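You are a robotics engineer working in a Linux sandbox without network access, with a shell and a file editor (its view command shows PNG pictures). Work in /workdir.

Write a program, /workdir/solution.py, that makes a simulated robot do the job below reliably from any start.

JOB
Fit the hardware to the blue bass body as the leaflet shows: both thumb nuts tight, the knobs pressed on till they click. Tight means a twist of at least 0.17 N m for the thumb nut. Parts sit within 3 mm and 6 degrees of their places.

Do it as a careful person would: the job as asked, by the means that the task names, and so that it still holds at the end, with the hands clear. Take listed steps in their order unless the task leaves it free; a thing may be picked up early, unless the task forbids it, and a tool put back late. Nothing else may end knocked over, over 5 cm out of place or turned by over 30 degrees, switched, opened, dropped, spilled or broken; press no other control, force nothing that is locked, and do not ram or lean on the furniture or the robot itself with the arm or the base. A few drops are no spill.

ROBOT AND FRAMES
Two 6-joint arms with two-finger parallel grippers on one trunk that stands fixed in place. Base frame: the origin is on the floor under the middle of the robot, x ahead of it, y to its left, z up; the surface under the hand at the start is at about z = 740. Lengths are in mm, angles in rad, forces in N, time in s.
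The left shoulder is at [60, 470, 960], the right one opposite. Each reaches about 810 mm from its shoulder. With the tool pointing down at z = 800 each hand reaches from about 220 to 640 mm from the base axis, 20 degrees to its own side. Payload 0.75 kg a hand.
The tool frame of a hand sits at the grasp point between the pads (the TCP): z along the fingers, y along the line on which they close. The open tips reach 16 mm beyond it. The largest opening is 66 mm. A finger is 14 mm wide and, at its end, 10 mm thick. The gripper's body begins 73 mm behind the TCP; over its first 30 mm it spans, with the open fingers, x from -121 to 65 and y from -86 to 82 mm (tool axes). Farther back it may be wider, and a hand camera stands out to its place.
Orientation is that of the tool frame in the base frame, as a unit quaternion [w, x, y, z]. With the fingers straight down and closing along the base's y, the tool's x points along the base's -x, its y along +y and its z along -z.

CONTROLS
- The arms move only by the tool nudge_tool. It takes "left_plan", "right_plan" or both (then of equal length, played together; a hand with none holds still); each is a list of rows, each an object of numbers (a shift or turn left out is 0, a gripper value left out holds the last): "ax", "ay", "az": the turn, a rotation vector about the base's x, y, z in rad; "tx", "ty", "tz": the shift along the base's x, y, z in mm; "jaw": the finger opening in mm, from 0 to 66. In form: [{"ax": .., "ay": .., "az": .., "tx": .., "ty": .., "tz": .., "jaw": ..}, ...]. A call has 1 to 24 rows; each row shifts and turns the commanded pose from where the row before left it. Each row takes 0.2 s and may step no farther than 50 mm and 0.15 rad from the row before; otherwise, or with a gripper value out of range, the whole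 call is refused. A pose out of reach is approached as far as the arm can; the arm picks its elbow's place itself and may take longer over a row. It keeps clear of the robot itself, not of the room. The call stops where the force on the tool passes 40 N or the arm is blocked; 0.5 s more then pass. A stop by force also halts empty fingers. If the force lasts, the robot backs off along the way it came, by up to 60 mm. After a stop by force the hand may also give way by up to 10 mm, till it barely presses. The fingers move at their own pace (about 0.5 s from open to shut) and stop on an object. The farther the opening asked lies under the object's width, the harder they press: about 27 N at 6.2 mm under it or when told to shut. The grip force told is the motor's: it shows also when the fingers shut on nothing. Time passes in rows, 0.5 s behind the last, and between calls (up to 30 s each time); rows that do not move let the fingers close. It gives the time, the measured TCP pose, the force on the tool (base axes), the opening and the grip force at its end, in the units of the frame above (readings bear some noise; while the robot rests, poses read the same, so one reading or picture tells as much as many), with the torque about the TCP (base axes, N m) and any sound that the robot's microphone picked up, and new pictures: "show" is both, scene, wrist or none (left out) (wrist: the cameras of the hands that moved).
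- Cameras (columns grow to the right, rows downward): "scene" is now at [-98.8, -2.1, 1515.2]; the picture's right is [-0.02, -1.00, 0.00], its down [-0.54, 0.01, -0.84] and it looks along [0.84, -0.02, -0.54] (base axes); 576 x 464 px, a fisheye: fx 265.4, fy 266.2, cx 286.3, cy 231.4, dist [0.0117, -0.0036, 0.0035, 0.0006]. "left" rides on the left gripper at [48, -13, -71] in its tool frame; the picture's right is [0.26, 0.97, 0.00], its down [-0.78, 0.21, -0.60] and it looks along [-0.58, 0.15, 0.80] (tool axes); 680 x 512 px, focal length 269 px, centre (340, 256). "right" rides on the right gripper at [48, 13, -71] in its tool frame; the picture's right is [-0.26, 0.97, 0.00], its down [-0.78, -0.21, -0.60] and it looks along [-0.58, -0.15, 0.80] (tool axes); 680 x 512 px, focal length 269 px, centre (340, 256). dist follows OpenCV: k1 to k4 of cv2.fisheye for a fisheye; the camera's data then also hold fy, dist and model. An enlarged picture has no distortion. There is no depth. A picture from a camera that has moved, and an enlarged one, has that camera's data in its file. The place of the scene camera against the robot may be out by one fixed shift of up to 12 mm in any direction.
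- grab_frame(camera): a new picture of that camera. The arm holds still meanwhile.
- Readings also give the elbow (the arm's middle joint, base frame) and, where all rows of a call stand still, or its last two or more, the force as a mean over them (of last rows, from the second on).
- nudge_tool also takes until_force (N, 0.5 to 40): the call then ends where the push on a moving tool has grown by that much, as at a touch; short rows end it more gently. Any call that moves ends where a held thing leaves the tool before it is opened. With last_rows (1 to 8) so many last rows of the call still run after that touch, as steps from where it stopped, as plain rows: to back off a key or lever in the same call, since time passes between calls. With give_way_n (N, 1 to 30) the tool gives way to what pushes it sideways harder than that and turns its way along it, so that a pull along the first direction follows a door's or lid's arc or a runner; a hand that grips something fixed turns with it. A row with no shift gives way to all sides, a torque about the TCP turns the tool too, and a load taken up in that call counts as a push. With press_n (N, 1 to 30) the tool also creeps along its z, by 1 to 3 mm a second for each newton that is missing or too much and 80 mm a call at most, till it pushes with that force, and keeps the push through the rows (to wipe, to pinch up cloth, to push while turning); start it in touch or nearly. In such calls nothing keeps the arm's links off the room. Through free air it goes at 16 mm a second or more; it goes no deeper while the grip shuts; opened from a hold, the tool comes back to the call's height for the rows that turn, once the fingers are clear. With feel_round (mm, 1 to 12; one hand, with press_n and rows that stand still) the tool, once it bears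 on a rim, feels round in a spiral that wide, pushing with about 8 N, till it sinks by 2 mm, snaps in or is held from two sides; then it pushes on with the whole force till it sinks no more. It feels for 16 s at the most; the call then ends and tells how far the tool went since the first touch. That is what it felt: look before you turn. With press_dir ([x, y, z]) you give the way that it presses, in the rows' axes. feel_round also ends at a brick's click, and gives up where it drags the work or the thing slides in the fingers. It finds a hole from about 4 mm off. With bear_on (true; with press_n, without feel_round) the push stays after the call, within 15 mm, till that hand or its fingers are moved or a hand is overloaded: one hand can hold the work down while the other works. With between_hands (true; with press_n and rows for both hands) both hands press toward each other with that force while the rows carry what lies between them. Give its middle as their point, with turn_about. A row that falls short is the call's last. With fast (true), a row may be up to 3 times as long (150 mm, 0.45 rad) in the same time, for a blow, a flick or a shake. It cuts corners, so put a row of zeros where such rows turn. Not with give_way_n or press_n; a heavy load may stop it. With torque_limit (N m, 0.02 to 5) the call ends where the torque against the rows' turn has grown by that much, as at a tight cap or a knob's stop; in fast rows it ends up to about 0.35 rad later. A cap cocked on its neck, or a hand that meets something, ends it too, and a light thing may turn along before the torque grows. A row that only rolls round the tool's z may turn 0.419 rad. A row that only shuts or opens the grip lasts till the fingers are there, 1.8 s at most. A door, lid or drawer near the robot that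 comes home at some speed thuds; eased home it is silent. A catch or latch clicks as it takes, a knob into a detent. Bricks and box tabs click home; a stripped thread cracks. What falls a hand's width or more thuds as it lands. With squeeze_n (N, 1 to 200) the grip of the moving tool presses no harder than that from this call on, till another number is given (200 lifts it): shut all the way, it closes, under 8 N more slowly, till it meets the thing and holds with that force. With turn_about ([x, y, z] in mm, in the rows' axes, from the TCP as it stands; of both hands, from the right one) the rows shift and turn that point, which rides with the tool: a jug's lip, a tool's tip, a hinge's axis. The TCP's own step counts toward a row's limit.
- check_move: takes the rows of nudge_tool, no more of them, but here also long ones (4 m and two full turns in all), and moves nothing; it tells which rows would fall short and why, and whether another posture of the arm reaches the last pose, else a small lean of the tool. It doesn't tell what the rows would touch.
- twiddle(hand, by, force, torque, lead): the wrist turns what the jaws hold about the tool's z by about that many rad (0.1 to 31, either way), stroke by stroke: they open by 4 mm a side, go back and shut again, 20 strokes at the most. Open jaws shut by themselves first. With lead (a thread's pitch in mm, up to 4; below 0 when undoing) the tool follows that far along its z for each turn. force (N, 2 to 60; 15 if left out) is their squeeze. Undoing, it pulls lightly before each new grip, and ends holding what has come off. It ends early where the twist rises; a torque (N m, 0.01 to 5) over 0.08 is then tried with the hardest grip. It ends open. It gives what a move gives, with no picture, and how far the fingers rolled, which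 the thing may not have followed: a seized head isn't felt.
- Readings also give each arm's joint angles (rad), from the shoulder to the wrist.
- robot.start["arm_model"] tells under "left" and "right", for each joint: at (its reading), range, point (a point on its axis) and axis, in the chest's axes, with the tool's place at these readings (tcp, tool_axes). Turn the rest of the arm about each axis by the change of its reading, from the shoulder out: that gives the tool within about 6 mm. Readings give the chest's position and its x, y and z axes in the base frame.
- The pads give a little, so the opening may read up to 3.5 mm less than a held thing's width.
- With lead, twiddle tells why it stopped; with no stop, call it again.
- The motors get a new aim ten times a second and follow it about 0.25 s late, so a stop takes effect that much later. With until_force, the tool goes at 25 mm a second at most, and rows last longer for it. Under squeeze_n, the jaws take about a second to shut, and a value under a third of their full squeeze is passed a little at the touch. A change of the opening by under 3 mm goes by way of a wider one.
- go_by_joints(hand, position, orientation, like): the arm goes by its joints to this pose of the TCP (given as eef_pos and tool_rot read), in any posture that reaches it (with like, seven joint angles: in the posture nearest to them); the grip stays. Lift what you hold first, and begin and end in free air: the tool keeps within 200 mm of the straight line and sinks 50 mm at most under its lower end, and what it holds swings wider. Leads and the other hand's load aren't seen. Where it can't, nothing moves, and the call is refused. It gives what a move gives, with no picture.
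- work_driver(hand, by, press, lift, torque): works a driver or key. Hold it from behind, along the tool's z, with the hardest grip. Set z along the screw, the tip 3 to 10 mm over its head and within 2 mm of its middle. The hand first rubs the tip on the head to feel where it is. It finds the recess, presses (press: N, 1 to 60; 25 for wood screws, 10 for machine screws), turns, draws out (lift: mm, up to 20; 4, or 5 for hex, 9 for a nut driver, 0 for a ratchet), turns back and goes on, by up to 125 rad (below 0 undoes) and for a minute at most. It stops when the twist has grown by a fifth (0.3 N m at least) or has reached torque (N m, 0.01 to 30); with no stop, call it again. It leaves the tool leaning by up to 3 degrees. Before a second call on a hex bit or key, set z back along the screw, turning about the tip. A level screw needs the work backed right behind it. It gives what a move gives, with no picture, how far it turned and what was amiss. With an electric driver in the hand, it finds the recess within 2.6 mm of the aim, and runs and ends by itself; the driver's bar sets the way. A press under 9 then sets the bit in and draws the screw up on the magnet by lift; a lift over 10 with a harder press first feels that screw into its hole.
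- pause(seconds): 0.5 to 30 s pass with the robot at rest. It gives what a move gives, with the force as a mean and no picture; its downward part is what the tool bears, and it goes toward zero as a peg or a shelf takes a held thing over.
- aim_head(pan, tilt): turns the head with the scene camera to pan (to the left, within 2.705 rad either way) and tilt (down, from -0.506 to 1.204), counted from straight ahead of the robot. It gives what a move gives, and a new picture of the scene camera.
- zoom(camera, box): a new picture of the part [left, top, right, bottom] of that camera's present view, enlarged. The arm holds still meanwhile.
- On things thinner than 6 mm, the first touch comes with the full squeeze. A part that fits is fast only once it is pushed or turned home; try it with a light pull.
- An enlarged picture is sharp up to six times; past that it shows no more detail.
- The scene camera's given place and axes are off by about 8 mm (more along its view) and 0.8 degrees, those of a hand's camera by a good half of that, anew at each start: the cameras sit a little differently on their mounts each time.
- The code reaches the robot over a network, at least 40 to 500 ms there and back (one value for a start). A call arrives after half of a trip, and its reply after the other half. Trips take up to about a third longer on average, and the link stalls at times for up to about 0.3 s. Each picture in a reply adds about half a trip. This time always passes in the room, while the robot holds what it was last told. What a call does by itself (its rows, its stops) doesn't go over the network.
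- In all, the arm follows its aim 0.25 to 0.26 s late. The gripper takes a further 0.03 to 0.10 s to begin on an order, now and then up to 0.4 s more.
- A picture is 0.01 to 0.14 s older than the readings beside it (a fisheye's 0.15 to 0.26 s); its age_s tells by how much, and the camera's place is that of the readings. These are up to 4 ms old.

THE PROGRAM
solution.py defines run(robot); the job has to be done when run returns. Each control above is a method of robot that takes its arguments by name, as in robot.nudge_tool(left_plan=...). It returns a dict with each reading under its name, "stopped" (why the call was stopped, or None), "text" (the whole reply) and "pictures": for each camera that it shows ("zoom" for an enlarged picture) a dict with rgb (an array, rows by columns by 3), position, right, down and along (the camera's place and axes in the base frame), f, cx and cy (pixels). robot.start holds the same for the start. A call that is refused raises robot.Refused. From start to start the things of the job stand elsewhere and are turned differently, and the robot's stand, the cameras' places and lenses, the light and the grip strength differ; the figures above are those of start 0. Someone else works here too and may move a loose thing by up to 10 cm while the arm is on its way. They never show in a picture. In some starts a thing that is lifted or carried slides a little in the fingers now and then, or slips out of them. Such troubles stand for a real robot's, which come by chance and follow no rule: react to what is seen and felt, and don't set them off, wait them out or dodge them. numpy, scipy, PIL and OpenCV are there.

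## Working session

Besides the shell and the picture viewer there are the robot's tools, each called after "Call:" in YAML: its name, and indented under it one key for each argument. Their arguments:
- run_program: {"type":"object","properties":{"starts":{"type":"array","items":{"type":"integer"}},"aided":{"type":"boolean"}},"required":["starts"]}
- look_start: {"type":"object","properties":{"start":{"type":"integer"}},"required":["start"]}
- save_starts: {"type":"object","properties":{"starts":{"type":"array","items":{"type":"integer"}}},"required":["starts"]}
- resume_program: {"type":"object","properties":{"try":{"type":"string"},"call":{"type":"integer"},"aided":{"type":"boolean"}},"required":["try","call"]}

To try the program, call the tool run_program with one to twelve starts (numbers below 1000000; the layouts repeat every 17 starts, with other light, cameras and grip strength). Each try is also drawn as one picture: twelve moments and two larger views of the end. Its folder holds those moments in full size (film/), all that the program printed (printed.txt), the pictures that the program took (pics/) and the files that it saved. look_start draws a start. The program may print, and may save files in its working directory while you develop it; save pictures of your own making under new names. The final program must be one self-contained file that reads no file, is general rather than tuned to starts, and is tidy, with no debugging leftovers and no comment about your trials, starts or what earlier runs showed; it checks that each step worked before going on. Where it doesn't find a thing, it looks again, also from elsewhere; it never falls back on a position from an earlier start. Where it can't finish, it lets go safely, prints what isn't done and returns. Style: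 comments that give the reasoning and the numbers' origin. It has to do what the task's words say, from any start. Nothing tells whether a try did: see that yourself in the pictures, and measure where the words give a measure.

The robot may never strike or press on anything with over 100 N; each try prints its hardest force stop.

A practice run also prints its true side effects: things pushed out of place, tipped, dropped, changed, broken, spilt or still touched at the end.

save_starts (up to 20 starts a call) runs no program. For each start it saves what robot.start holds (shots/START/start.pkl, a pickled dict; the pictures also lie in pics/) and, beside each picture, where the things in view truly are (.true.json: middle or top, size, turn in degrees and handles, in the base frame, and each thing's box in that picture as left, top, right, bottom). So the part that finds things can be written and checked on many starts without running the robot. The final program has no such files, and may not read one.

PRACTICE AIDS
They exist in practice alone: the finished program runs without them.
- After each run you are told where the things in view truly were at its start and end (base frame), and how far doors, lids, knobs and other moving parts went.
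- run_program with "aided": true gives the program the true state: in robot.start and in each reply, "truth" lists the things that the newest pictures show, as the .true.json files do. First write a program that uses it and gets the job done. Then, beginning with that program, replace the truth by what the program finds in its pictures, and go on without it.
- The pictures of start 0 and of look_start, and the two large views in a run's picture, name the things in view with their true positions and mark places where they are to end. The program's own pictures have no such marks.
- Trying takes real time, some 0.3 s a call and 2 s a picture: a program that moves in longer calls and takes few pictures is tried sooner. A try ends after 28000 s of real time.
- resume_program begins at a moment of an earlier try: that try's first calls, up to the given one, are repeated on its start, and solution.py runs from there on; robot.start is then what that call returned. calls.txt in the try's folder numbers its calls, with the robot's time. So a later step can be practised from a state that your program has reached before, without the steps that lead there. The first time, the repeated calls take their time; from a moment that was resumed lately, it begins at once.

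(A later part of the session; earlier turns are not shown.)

```bash
cd /workdir && cat src/40_arm* src/50_cal* src/60_rig*
```

```text
# ---------------------------------------------------------------------------
# One arm: kinematics, calibration and motion
# ---------------------------------------------------------------------------

JOINTS = [0, 1, 3, 4, 5, 6]  # the readings list seven joints, of which the third is fixed


class Arm:
    """Joint angles are always those of the readings. The arm truly stands at these plus
    `offsets`, and its camera sits at `mount` in the tool's frame; both are calibrated."""

    SCATTER = np.array([0.6, 2.0, 1.2, 0.6, 0.6, 0.6]) / 1000

    def __init__(self, side, start):
        self.side = side
        model = start["arm_model"][side]
        chest = np.array(start["chest position"], float)
        self.rest = np.array(model["at"])[JOINTS]
        self.limits = np.array(model["range"])[JOINTS]
        self.pivots = np.array(model["point"])[JOINTS] + chest
        self.axes = unit(np.array(model["axis"])[JOINTS])
        u, _, vt = np.linalg.svd(np.array(model["tool_axes"]).T)
        self.rest_tool = pose(np.array(model["tcp"]) + chest, u @ vt)
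        self.shoulder = self.pivots[1]
        self.offsets = np.zeros(6)
        self.read(start)
        self.given_mount = inverse(self.chain(self.q)[0]) @ picture_pose(start["pictures"][side])
        self.mount = self.given_mount
        self.command = self.chain(self.q)[0]
        self.bias = -self.sag(self.q)

    def chain(self, q):
        """The tool's pose by the model, and each joint's axis and a point on it."""
        R, t = np.eye(3), np.zeros(3)
        axes, pivots = np.empty((6, 3)), np.empty((6, 3))
        for j in range(6):
            axes[j], pivots[j] = R @ self.axes[j], R @ self.pivots[j] + t
            R = R @ rotation(self.axes[j] * (q[j] - self.rest[j]))
            t = pivots[j] - R @ self.pivots[j]
        return pose(t, R) @ self.rest_tool, axes, pivots

    def jacobian(self, q):
        T, axes, pivots = self.chain(q)
        return T, np.vstack([np.cross(axes, T[:3, 3] - pivots).T, axes.T])

    def tool(self, q=None):
        """Where the tool truly is."""
        return self.chain((self.q if q is None else q) + self.offsets)[0]

    def converge(self, T, q):
        """Joint angles of the plain model for the pose T, or None (Newton's method)."""
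        for _ in range(40):
            now, J = self.jacobian(q)
            error = np.r_[T[:3, 3] - now[:3, 3], rotation_vector(T[:3, :3] @ now[:3, :3].T)]
            if abs(error[:3]).max() < 0.005 and abs(error[3:]).max() < 3e-5:
                return q
            step = np.linalg.lstsq(J, error, rcond=None)[0]
            q = q + step * min(1, 0.5 / abs(step).max())
            q[2] = max(q[2], 0.3)  # the elbow stays up
        return None

    def joints_for(self, T, near=None, easy=True):
        """Joint angles that truly bring the tool to T, or None if it is out of (easy) reach."""
        upper, fore = np.linalg.norm(self.pivots[[2, 4]] - self.pivots[[1, 2]], axis=1)
        wrist = apply(T, apply(inverse(self.rest_tool), self.pivots[4])) - self.shoulder
        if np.linalg.norm(wrist) > (0.975 if easy else 0.995) * (upper + fore):
            return None
        if near is None:
            rest = self.pivots[4] - self.shoulder
            swing = wrap(np.arctan2(wrist[1], wrist[0]) - np.arctan2(rest[1], rest[0]))
            near = np.array([self.rest[0] + swing * self.axes[0, 2], 0.4, 1.4, 0, 1.2, self.rest[5]])
            now, axes, _ = self.chain(near)
            across = T[:3, 1] - axes[5] * (T[:3, 1] @ axes[5])
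            near[5] += np.arctan2(np.cross(now[:3, 1], across) @ axes[5], now[:3, 1] @ across)
        q = self.converge(T, near + self.offsets)
        if q is None:
            return None
        q = wrap(q - self.offsets)
        # Clear of the joints' ends, and of the straight wrist, where two joints line up.
        margin = 0.25 if easy else 0.06
        inside = (q > self.limits[:, 0] + margin).all() and (q < self.limits[:, 1] - margin).all()
        return q if inside and q[4] > 0.15 + margin and abs(q[3]) < 1.6 - margin else None

    def read(self, reply):
        """Takes in a reply. The joint readings are rounded to 0.001 rad (0.5 mm at the
        tool), so they are sharpened with the tool's position, which comes to 0.1 mm."""
        q = np.array(reply[self.side + "_joint angles"])[JOINTS]
        T, J = self.jacobian(q)
        axes = quaternion_axes(reply[self.side + "_tool_rot"])
        error = np.r_[reply[self.side + "_eef_pos"] - T[:3, 3], rotation_vector(axes @ T[:3, :3].T)]
        weight = np.repeat([1 / 0.05, 1 / 0.0007], 3)
        rows = np.vstack([J * weight[:, None], np.eye(6) / 0.0004])
        self.q = q + np.linalg.lstsq(rows, np.r_[error * weight, np.zeros(6)], rcond=None)[0]
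        self.width = reply[self.side + "_gripper_width"]
        self.grip = reply[self.side + "_grasp_force"]

    def joints_at(self, picture):
        """The joint angles at which a picture was taken, from its camera's stated pose."""
        q = self.converge(picture_pose(picture) @ inverse(self.given_mount), self.q)
        return self.q if q is None else q

    def friction(self, q):
        """How far each joint trails its command (rad); measured in free air. The shoulder's
        share grows with the load on it, so with the tool's distance."""
        reach = np.linalg.norm(self.chain(q)[2][4, :2] - self.shoulder[:2])
        return np.array([2.5, 3 + 0.0245 * reach, 5.5, 2.8, 2.5, 2.5]) / 1000

    def sag(self, q):
        """The twist by which the command must lead the tool to make up for the weight of the
        arm and of the lopsided hand; fitted to moves in free air."""
        T, _, pivots = self.chain(q)
        reach = (pivots[4] - self.shoulder) * (1, 1, 0)
        lever = T[:3, :3] @ (0.013, 0.014 * np.sign(self.shoulder[1]), 0.007) + 6.5e-5 * reach
        return np.r_[0, 0, 0.045 * np.linalg.norm(reach), np.cross(lever, (0, 0, 1))]

    def lag(self, q):
        """How far the command must lie ahead of each joint for it to feel no pull."""
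        return np.linalg.solve(self.jacobian(q)[1], self.sag(q) + self.bias)

    def learn_lag(self, before):
        """Updates `bias`, the part of the lag that the sag leaves unexplained. A joint that
        has just moved rests at the rim of its friction; one that hasn't, anywhere within."""
        lag = self.lag(self.q)
        commanded = self.converge(self.command, self.q + lag)
        if commanded is not None:
            lead, friction, moved = commanded - self.q, self.friction(self.q), self.q - before
            inside = np.clip(lag, lead - friction, lead + friction)
            lag = np.where(abs(moved) > 0.002, lead - np.sign(moved) * friction, inside)
            self.bias = self.jacobian(self.q)[1] @ lag - self.sag(self.q)

    def command_for(self, q, before):
        """The commanded pose that makes the joints go from `before` to q."""
        way = np.clip((q - before) / 0.001, -1, 1)
        return self.chain(q + self.lag(q) + way * self.friction(q))[0]

    def correction(self, T, point, tolerance):
        """Joint angles that bring a point of the tool nearer to where it is at T. A joint
        that is set going stops a little at random, so only those are used that gain more
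        than they scatter: for the last fraction of a millimetre, those of the wrist."""
        now, axes, pivots = self.chain(self.q + self.offsets)
        J = np.vstack([np.cross(axes, apply(now, point) - pivots).T, axes.T]) / tolerance[:, None]
        error = self.error(T, point) / tolerance
        best = (np.inf, None)
        for choice in range(64):
            used = choice >> np.arange(6) & 1
            step = np.linalg.solve((J * used).T @ (J * used) + 0.01 * np.eye(6), (J * used).T @ error)
            cost = np.sum((error - J @ step) ** 2) + np.sum((J * used * self.SCATTER) ** 2)
            best = min(best, (cost, choice, step))
        return self.q + best[2]

    def error(self, T, point):
        """What a point of the tool, and its turn, still lack of the pose T (base axes)."""
        now = self.tool()
        return np.r_[apply(T, point) - apply(now, point), rotation_vector(T[:3, :3] @ now[:3, :3].T)]

    def rows_to(self, commands):
        """The rows of nudge_tool that lead through these commanded poses."""
        rows = []
        for T in commands:
            change = np.r_[T[:3, 3] - self.command[:3, 3], rotation_vector(T[:3, :3] @ self.command[:3, :3].T)]
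            count = int(max(1, np.ceil(np.linalg.norm(change[:3]) / 48), np.ceil(np.linalg.norm(change[3:]) / 0.145)))
            rows += [dict(zip(("tx", "ty", "tz", "ax", "ay", "az"), map(float, change / count))) for _ in range(count)]
            self.command = T
        return rows


# ---------------------------------------------------------------------------
# Self-calibration
# ---------------------------------------------------------------------------

class Calibration:
    """Estimates, from all fits of the body's pockets and of the fingertips so far, the
    body's pose and for each arm its joint offsets and the seat of its camera."""

    # The tool is read 2 to 6 degrees off, and a camera sits about 4 mm and 0.4 degrees off.
    ARM_SPREAD = np.r_[np.radians([1.5, 1.0, 1.0, 2.5, 2.5, 2.5]), [4.5] * 3, np.radians([0.5] * 3)]
    BODY_SPREAD = np.r_[15, 15, 4, 1e-4, 1e-4, np.radians(3)]  # it lies flat on the bench
    # What the model leaves unexplained in one picture of the body, or of the fingers.
    BODY_SLACK = spread(0.2, 0.08)
    FINGER_SLACK = spread(0.12, 0.15)

    def __init__(self, arms, body):
        self.arms = list(arms)
        self.body = self.first_body = body
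        self.sigma = np.r_[self.BODY_SPREAD, self.ARM_SPREAD, self.ARM_SPREAD]
        self.state = np.zeros(len(self.sigma))
        self.cov = np.diag(self.sigma ** 2)
        self.sightings = []

    def expect(self, arm, q):
        """The body's pose in the camera's frame at the joint angles q (the tool's pose if q
        is None), and how that twists with the state."""
        H = np.zeros((6, len(self.state)))
        k = 6 + 12 * self.arms.index(arm)
        if q is None:
            seen = inverse(arm.mount)
        else:
            tool, axes, pivots = arm.chain(q + arm.offsets)
            seen = inverse(tool @ arm.mount) @ self.body
            H[:, :6] = np.eye(6)
            H[:, k:k + 6] = -adjoint(inverse(self.body)) @ np.vstack([np.cross(pivots, axes).T, axes.T])
        H[:, k + 6:k + 12] = -adjoint(inverse(seen))
        return seen, H

    def uncertainty(self, arm, q):
        H = self.expect(arm, q)[1]
        return H @ self.cov @ H.T + 9 * (self.FINGER_SLACK if q is None else self.BODY_SLACK)

    def add(self, arm, q, camera, fit):
        soften = np.linalg.inv(np.eye(6) + fit.information @ (self.FINGER_SLACK if q is None else self.BODY_SLACK))
        self.sightings.append((arm, q, inverse(camera) @ fit.T, soften @ fit.information, soften @ fit.pull))
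        for _ in range(3):
            self.improve()

    def improve(self):
        """One Gauss-Newton step; sightings that disagree with the rest count less."""
        normal, pull = np.diag(self.sigma ** -2), -self.state / self.sigma ** 2
        for n, (arm, q, seen, information, own_pull) in enumerate(self.sightings):
            expected, H = self.expect(arm, q)
            error = to_twist(inverse(seen) @ expected)
            weight = 1.0 if n == len(self.sightings) - 1 else 1 / (1 + error @ information @ error / 30)
            normal += weight * H.T @ information @ H
            pull += weight * H.T @ (own_pull - information @ error)
        self.cov = np.linalg.inv(normal)
        self.state += self.cov @ pull
        self.body = self.first_body @ from_twist(self.state[:6])
        for arm, values in zip(self.arms, self.state[6:].reshape(2, 12)):
            arm.offsets = values[:6].copy()
            arm.mount = arm.given_mount @ from_twist(values[6:])



# ---------------------------------------------------------------------------
# The robot: moving, gripping and looking
# ---------------------------------------------------------------------------

OPEN = 66.0
TCP = np.zeros(3)


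def tolerance(across, along, degrees):
    return np.r_[across, across, along, np.radians([degrees] * 3)]


class Trouble(Exception):
    """A step went wrong in a way that a new attempt may mend."""


class Rig:
    def __init__(self, robot):
        self.robot = robot
        self.lenses = robot.start["pictures"]
        self.left, self.right = self.arms = [Arm(side, robot.start) for side in ("left", "right")]

    def call(self, control, **arguments):
        try:
            reply = getattr(self.robot, control)(**arguments)
        except self.robot.Refused as refusal:
            raise Trouble(f"a call was refused: {refusal}") from refusal
        if "left_eef_pos" in reply:
            for arm in self.arms:
                arm.read(reply)
        return reply

    def play(self, arm, rows, **options):
        """Runs rows, 24 at a time. A stop makes the measured pose the commanded one."""
        text = ""
        for k in range(0, len(rows), 24):
            reply = self.call("nudge_tool", **{arm.side + "_plan": rows[k:k + 24]}, **options)
            reply["text"] = text = text + reply["text"]
            if reply["stopped"]:
                arm.command = arm.chain(arm.q)[0]
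                raise Trouble(reply["stopped"])
        return reply

    def follow(self, arm, path, jaw=None, free=True):
        """Moves through a list of joint angles. Only a move in free air tells the arm's lag."""
        commands, before = [], arm.q
        for q in path:
            count = int(abs(q - before).max() / 0.11) + 1
            commands += [arm.command_for(before + (q - before) * (k + 1) / count, before) for k in range(count)]
            last, before = before, q
        rows = arm.rows_to(commands)
        if jaw is not None:
            rows[0]["jaw"] = float(jaw)
        reply = self.play(arm, rows)
        if free:
            arm.learn_lag(last)
        return reply

    def line(self, arm, T, step=8.0, **options):
        """Moves the tool straight to T, `step` mm a row."""
        start, path = arm.tool(), [arm.q]
        change = to_twist(inverse(start) @ T)
        count = int(np.linalg.norm(change[:3]) / step) + 1
        for k in range(count):
            path.append(arm.joints_for(start @ from_twist(change * (k + 1) / count), path[-1], easy=False))
            if path[-1] is None:
                raise Trouble("a straight move is out of reach")
        return self.follow(arm, path[1:], **options)

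    def settle(self, arm, T, within, point=TCP):
        """Corrects until a point of the tool, and its turn, lie within the tolerance."""
        for _ in range(8):
            if (abs(arm.error(T, point)) < within).all():
                return True
            self.follow(arm, [arm.correction(T, point, within)])
        return (abs(arm.error(T, point)) < 2 * within).all()

    def set_jaw(self, arm, width, **options):
        return self.play(arm, [{"jaw": float(width)}, {}], **options)

    def look(self, arm, points=None, margin=8, mask=True):
        """A view from the hand's camera, enlarged round the points if there are any."""
        if points is None:
            picture = self.call("grab_frame", camera=arm.side)["pictures"][arm.side]
        else:
            whole = View(self.lenses[arm.side], arm.tool() @ arm.mount)
            pixels, depth = whole.project(points)
            full = np.array(whole.open.shape[::-1], float)
            low, high = np.clip(pixels.min(0), 0, full), np.clip(pixels.max(0), 0, full)
            size = full * np.clip(((high - low + 2 * margin * whole.f / depth.mean()) / full).max(), 1 / 6, 0.95)
            corner = np.clip((low + high - size) / 2, 0, full - size)
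            box = [int(v) for v in np.r_[corner, corner + size]]
            picture = self.call("zoom", camera=arm.side, box=box)["pictures"]["zoom"]
        q = arm.joints_at(picture)
        view = View(picture, arm.tool(q) @ arm.mount)
        view.arm, view.q = arm, q
        if mask:
            self.hide_fingers(arm, view)
        return view

    @staticmethod
    def hide_fingers(arm, view):
        for piece in finger_pieces(arm.width):
            view.hide(apply(view.camera @ inverse(arm.mount), piece), 2 + 0.003 * view.f)
```

```bash
cd /workdir && cat src/55_bench* src/70_plan*
```

```text
# ---------------------------------------------------------------------------
# The bench: where the body lies, what else stands on it, and how high
# ---------------------------------------------------------------------------

BENCH = 740.0  # its height as the task gives it; the calibration refines it


class Grid:
    """Square cells over all that the arms can reach."""

    def __init__(self, cell):
        self.cell, self.corner = cell, np.array([100.0, -900.0])
        xs, ys = np.arange(self.corner[0], 900, cell), np.arange(self.corner[1], 650, cell)
        self.xy = np.stack(np.meshgrid(xs, ys, indexing="ij"), -1)
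        self.shape = self.xy.shape[:2]

    def index(self, points):
        cells = np.rint((np.asarray(points)[..., :2] - self.corner) / self.cell).astype(int)
        return tuple(np.moveaxis(np.clip(cells, 0, np.array(self.shape) - 1), -1, 0))

    def polygon(self, points, convex=True):
        """The cells under a polygon, or under the convex hull of some points."""
        cells = np.rint((points[:, 1::-1] - self.corner[::-1]) / self.cell * 16).astype(np.int32)
        return cv2.fillPoly(np.zeros(self.shape, np.uint8), [cv2.convexHull(cells) if convex else cells], 1, shift=4) > 0

    def distance(self, cells):
        """Each cell's distance in mm from the nearest of the given ones."""
        return cv2.distanceTransform((~cells).astype(np.uint8), cv2.DIST_L2, 5) * self.cell

    def seen(self, view, image, z):
        """What an image of the view holds for each cell at the level z; zero out of sight."""
        lens = np.array([[view.f, 0, view.centre[0] - 0.5], [0, view.f, view.centre[1] - 0.5], [0, 0, 1]])
        plane = np.array([[0, self.cell, self.corner[0]], [self.cell, 0, self.corner[1]], [0, 0, z], [0, 0, 1]])
        H = lens @ inverse(view.camera)[:3] @ plane
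        values = cv2.warpPerspective(image, H, self.shape[::-1], flags=cv2.INTER_NEAREST | cv2.WARP_INVERSE_MAP)
        values[np.add.outer(H[2, 1] * np.arange(self.shape[0]), H[2, 0] * np.arange(self.shape[1])) + H[2, 2] < 1] = 0
        return values


def tint(colours):
    """Logarithms of red and of blue against green, which light and shade leave alone."""
    logs = np.log(colours + 3)
    return logs[..., 0] - logs[..., 1], logs[..., 2] - logs[..., 1]


def find_body(views, level):
    """Slides and turns the body's outline over the blue in each view, laid out from above.
    Gives the best pose and the share of the pattern that agrees there."""
    grid, half, middle = Grid(5.0), 58, np.array([0.0, 95.0])
    pattern = np.zeros((2 * half + 1,) * 2, np.float32)

    def fill(polygon, value):
        cv2.fillPoly(pattern, [np.rint((polygon - middle)[:, ::-1] / grid.cell + half).astype(np.int32)], value)

    fill(BODY_OUTLINE[:, :2], 1)
    pattern[(ndimage.distance_transform_edt(pattern == 0) < 5) & (pattern == 0)] = -1
    for x, y, a, b in [*POCKETS.values(), NECK_POCKET]:
        fill(np.array([(-a, -b), (a, -b), (a, b), (-a, b)]) / 2 + (x, y), -1)
    maps = []
    for view in views:
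        red, blue = tint(view.smooth)
        maps.append(grid.seen(view, np.where(blue - red > 0.5, 1, -1).astype(np.float32) * view.open, level))
    evidence = np.clip(np.sum(maps, 0) / 1.5, -1, 1)
    best = (-1.0, None)
    for degrees in range(0, 360, 3):
        turn = cv2.getRotationMatrix2D((half, half), degrees, 1)
        kernel = cv2.warpAffine(pattern, turn, pattern.shape) / abs(pattern).sum()
        score = cv2.filter2D(evidence, -1, kernel, borderType=cv2.BORDER_CONSTANT)
        cell = np.unravel_index(score.argmax(), score.shape)
        if score[cell] > best[0]:
            best = (score[cell], flat_pose(*grid.xy[cell], level, np.radians(degrees)) @ flat_pose(*-middle))
    return best[1], best[0]


class Spot:
    """Something that lies about: its middle, the direction and size of its footprint, its colour."""

    def __init__(self, xy, z, colour):
        (x, y), (a, b), degrees = cv2.minAreaRect(xy.astype(np.float32))
        self.xy, self.middle, self.colour = xy, np.array([x, y, z]), colour
        self.yaw = np.radians(degrees + 90 * (b > a))
        self.size = np.array([max(a, b), min(a, b)])

    def unlike(self, kind):
        """How badly it matches a kind of part; below 1 is a fair match. What is hidden behind
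        a thing counts to its footprint, so too large a one weighs less than too small a one."""
        excess = self.size - kind.size[:2]
        return np.sum(np.where(excess > 0, excess / 30, -excess / (6 + 0.15 * kind.size[:2]))) + (self.colour != kind.colour)


class Bench:
    """Wherever a view shows the bench's own colour, nothing stands in the line of sight. So
    several views carve out the free space, and what is left are the things, of whatever sort."""

    LEVELS = [0, 8, 16, 22, 28, 34, 45, 60, 80, 110, 150, 200]
    UNKNOWN = 400.0
    WALL_GAP = 15.0  # the bench stands about 20 mm off the walls

    def __init__(self, views, body):
        self.grid = grid = Grid(2.0)
        self.level = body[2, 3] - BODY_HEIGHT
        from_body = grid.distance(grid.polygon(apply(body, BODY_OUTLINE), False))
        colours = [self.relative_colours(view, views, (from_body > 20) & (from_body < 120)) for view in views]
        masks = [self.bare(view, colour) for view, colour in zip(views, colours)]
        free = [sum(grid.seen(view, mask, self.level + z) for view, mask in zip(views, masks)) > 0 for z in self.LEVELS]
        self.loose = np.select(free, self.LEVELS, self.UNKNOWN)
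        self.top = grid.polygon(grid.xy[self.largest(free[0])])
        beyond = grid.distance(self.top)
        front = np.cumsum(self.top, 0) == 0  # between the bench and the robot, which keeps clear of itself
        self.loose[~self.top] = np.where((beyond < self.WALL_GAP) | front & self.top.any(0), 0, self.UNKNOWN)[~self.top]
        self.inland = grid.distance(~self.top)
        self.loose[self.top & (self.inland < 8) | (from_body < 6)] = 0
        solid = ndimage.binary_opening(~free[1] & (self.inland > 7) & (from_body > 6), np.ones((4, 4)))
        labels, count = ndimage.label(solid)
        tops = [grid.seen(view, np.dstack([colour, view.open]), self.level + 15) for view, colour in zip(views, colours)]
        self.spots = [Spot(grid.xy[labels == k], self.level, self.colour_at(tops, labels == k))
                      for k in range(1, count + 1) if (labels == k).sum() * grid.cell ** 2 < 12000]

    @staticmethod
    def largest(cells):
        labels = ndimage.label(cells)[0]
        return labels == 1 + np.bincount(labels.ravel())[1:].argmax()

    def relative_colours(self, view, views, round_body):
        """Red tint, blue tint and brightness against the bench as this camera renders it."""
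        bench = np.vstack([self.grid.seen(other, other.smooth, self.level)[round_body & (self.grid.seen(other, other.open, self.level) > 0)]
                           for other in views if other.arm is view.arm])
        soft = cv2.GaussianBlur(view.smooth, (0, 0), 0.8)
        tints = [own - np.median(usual) for own, usual in zip(tint(soft), tint(bench))]
        return np.dstack(tints + [view.smooth.mean(2) / np.median(bench.mean(1))]).astype(np.float32)

    @staticmethod
    def bare(view, colour):
        """The pixels that show the bench. Grey things are 0.15 less green than it is; gloss
        takes up to 0.07 off it, and shadows up to two thirds of its brightness."""
        red, blue, brightness = np.moveaxis(colour, -1, 0)
        like = (abs((red + blue) / 2 + 0.02) < 0.1) & (abs(red - blue) < 0.15) & (brightness > 0.33) & (brightness < 1.8)
        # A flat line of sight would turn a small error of the camera's pose into a large one.
        pixels = np.dstack(np.meshgrid(*map(np.arange, like.shape[::-1])))
        steep = np.linalg.norm(view.on_level(pixels, BENCH) - view.camera[:3, 3], axis=2) < 2 * (view.camera[2, 3] - BENCH)
        labels = ndimage.label(ndimage.binary_opening(like & steep & (view.open > 0), np.ones((5, 5))))[0]
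        return ndimage.binary_erosion((labels > 0) & (np.bincount(labels.ravel())[labels] > 400), np.ones((3, 3))).astype(np.uint8)

    @staticmethod
    def colour_at(tops, cells):
        core = ndimage.binary_erosion(cells, iterations=2)
        samples = np.vstack([top[core if core.any() else cells] for top in tops])
        red, blue, brightness = samples[samples[:, 3] >= samples[:, 3].max(), :3].T
        if np.percentile(red - blue, 75) > 0.5:  # quartiles, as glare bleaches a thing in some of the views
            return "brass"
        return "dark" if np.percentile(brightness, 25) < 1.0 and np.median(red + blue) > 0 else "light"

    def take(self, spot):
        """Forgets a spot, once the part on it is known by its shape."""
        self.spots.remove(spot)
        self.loose[self.grid.distance(self.grid.polygon(spot.xy)) < 9] = 0


class Obstacles:
    """Distances from all that stands on the bench: the unknown things, the body with its
    pegs, and the known parts as (kind, pose)."""

    def __init__(self, bench, body, parts):
        grid = self.grid = bench.grid
        heights = bench.loose + bench.level
        pieces = [apply(body, turned([(3, 0), (3, 12.4)], x, y, 8)) for x, y in PEGS]
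        for piece in pieces + [apply(T, piece) for kind, T in parts for piece in kind.shape.pieces]:
            np.maximum(heights, bench.level + 2 * np.ceil((piece[:, 2].max() - bench.level) / 2 - 0.2), heights, where=grid.polygon(piece))
        np.maximum(heights, bench.level + BODY_HEIGHT, heights, where=grid.polygon(apply(body, BODY_OUTLINE), False))
        self.levels = np.unique(heights)
        self.distances = np.stack([grid.distance(heights >= z) for z in self.levels], -1)

    def around(self, points):
        """The least distance of the points from anything."""
        over = np.maximum(points[:, 2:] - self.levels, 0)
        return np.hypot(self.distances[self.grid.index(points)], over).min()

    def beside(self, points):
        """The least distance sideways, from the things that stand higher than a point."""
        return np.where(self.levels > points[:, 2:] + 0.5, self.distances[self.grid.index(points)], 99).min()


# ---------------------------------------------------------------------------
# Planning grips and routes
# ---------------------------------------------------------------------------

HOVER = 55.0  # from this high over a grip the camera sees the part clear of the fingers
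GAZE = unit(np.array([-0.26, 0, 1]))  # the middle of what the open fingers leave in sight (tool axes)


def opening(kind):
    return min(OPEN, kind.width + 12)


def alike(kind, T):
    """The poses in which a part looks as it does at T."""
    count = kind.turns or 12
    return [T @ flat_pose(yaw=2 * np.pi * k / count) for k in range(count)]


def grips(kind, final):
    """Poses of the tool in a part's frame, each with its cost. A final grip is the one that
    fits the part, so it is nearly upright and leaves room for the seat's rim; for a nut,
    which is turned by the wrist, it is upright and on the wrist's axis."""
    screwed = final and kind is NUT
    tilts = [0] if screwed else [0, 10, -10, 20, -20] + [30, -28, -34, 38, -40, 46] * (not final)
    headings = np.arange(0, 360, 20) if not kind.turns else 90 * (1 - kind.across) + np.array([0, 180])
    hold = kind.hold.copy()
    if not final and kind is not PLATE:
        hold[2] = min(hold[2], 5.5)
    for tilt in np.radians(tilts):
        # The hold is 4 mm up the pads; leaning lowers a corner of their 10 mm wide tips.
        pad = (0.3 if screwed else PAD[0], 0, TIP - 4)
        point = hold + (0, 0, 4 * np.cos(tilt) + 5 * abs(np.sin(tilt)))
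        for heading in np.radians(headings):
            axes = tool_axes(heading, tilt)
            yield 5 * abs(tilt), pose(point - axes @ pad, axes)


class Planner:
    def __init__(self, bench, obstacles):
        self.bench, self.obstacles = bench, obstacles

    def strain(self, arm, T, jaw):
        """The cost of working at T: infinite if it can't be done, else growing with a lack of
        room and with an elbow that is nearly straight or a wrist near its end."""
        hand = self.obstacles.around(apply(T, HAND))
        fingers = self.obstacles.beside(apply(T, finger_points(jaw)))
        q = arm.joints_for(T) if hand > 4 and fingers > 1 else None
        if q is None or arm.joints_for(raised(T, HOVER), q) is None:
            return np.inf
        return max(0, 22 - hand) / 3 + max(0, 8 - fingers) / 1.5 + 5 * max(0, 0.9 - q[2]) + 2 * max(0, abs(q[5]) - 2.2)

    def picks(self, arm, kind, P, final):
        """The workable grips on a part at P, the best first."""
        rated = [(cost + self.strain(arm, P @ grip, opening(kind)), grip) for cost, grip in grips(kind, final)]
        return sorted((pick for pick in rated if pick[0] < np.inf), key=lambda pick: pick[0])

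    def carry(self, arm, kind, picks, goal):
        """The cost, grip and goal pose of the best way to take a part to the goal."""
        best = (np.inf, None, None)
        for cost, grip in picks[:8]:
            for end in alike(kind, goal) if cost < best[0] else ():
                total = cost + self.strain(arm, end @ grip, kind.width + 7)
                if total < best[0]:
                    best = (total, grip, end)
        return best

    def free_places(self, kind, arms):
        """Poses for a part on the bare bench, those first that the arms reach with most ease."""
        xy = self.bench.grid.xy[::12, ::12].reshape(-1, 2)
        reach = np.max([abs(np.linalg.norm(xy - arm.shoulder[:2], axis=1) - 400) for arm in arms], 0)
        room = self.obstacles.distances[::12, ::12, 1].ravel()
        for x, y in xy[np.argsort(reach - np.minimum(room, 70))]:
            for degrees in range(0, 180, 30) if kind.turns else [0]:
                T = flat_pose(x, y, self.bench.level, np.radians(degrees)) @ flat_pose(*-kind.middle[:2])
                under = apply(T, kind.points[kind.points[:, 2] == 0])
                if self.bench.inland[self.bench.grid.index(under)].min() < 20:
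                    break
                if self.obstacles.beside(under) > 14:
                    yield T

    def relay(self, arm, kind, picks, fitter, seat):
        """The cost, grip and place of the best way to set a part down where the fitting arm
        can take it in a final grip."""
        options = []
        for _, place in zip(range(150), self.free_places(kind, (arm, fitter))):
            cost, grip, end = self.carry(arm, kind, picks, place)
            if cost < np.inf:
                cost += self.carry(fitter, kind, self.picks(fitter, kind, end, True), seat)[0]
            if cost < np.inf:
                options.append((cost, grip, end))
                if len(options) >= (12 if kind.turns else 3):
                    break
        return min(options, key=lambda option: option[0], default=(np.inf, None, None))

    def viewpoint(self, arm, target, distance):
        """A pose of the tool from which its camera looks at the target, as steeply as it can."""
        bearing = np.arctan2(*(target - arm.shoulder)[1::-1])
        for tilt in np.radians([0, 20, -20, 35, 50]):
            for turn in np.radians([0, 45, -45, 90, -90, 135, -135]):
                axes = tool_axes(bearing + turn, tilt)
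                T = pose(target - axes @ (GAZE * distance + arm.mount[:3, 3]), axes)
                if self.obstacles.around(apply(T, np.vstack([HAND, finger_points(OPEN)]))) > 25 and arm.joints_for(T) is not None:
                    return T
        return None

    def route(self, arm, goal, points):
        """Joint angles that lead to the goal with 20 mm of room round the given points of the
        tool's frame: by as low a way as there is, drawn in toward the robot if need be."""
        start, end = arm.tool(), arm.joints_for(goal, easy=False)
        if end is None:
            raise Trouble("a pose is out of reach")
        needed = min(20, *(self.obstacles.around(apply(T, points)) - 3 for T in (start, goal)))
        home = np.array([340.0, 0.6 * arm.shoulder[1]])
        for inward in (0, 0.35, 0.8):
            for lift in (-np.inf, 0, 25, 50, 80, 120, 170):
                level, ends = max(start[2, 3], goal[2, 3]) + lift, []
                for T, q in ((start, arm.q), (goal, end)):
                    up = raised(T, max(0, level - T[2, 3]))
                    ways = [up, flat_pose(*inward * (home - T[:2, 3])) @ up][:1 + (inward > 0)]
                    ends.append([arm.joints_for(way, q, easy=False) for way in ways if not np.allclose(way, T, atol=2)])
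                path = ends[0] + ends[1][::-1] + [end]
                if all(q is not None for q in path) and self.clear(arm, path, points, needed):
                    return path
        raise Trouble("no clear route")

    def clear(self, arm, path, points, needed):
        for a, b in zip([arm.q] + path, path):
            for q in np.linspace(a, b, int((abs(b - a) / (1, 1, 1, 2, 2, 4)).max() / 0.025) + 2)[1:]:
                if self.obstacles.around(apply(arm.tool(q), points)) < needed:
                    return False
        return True
```

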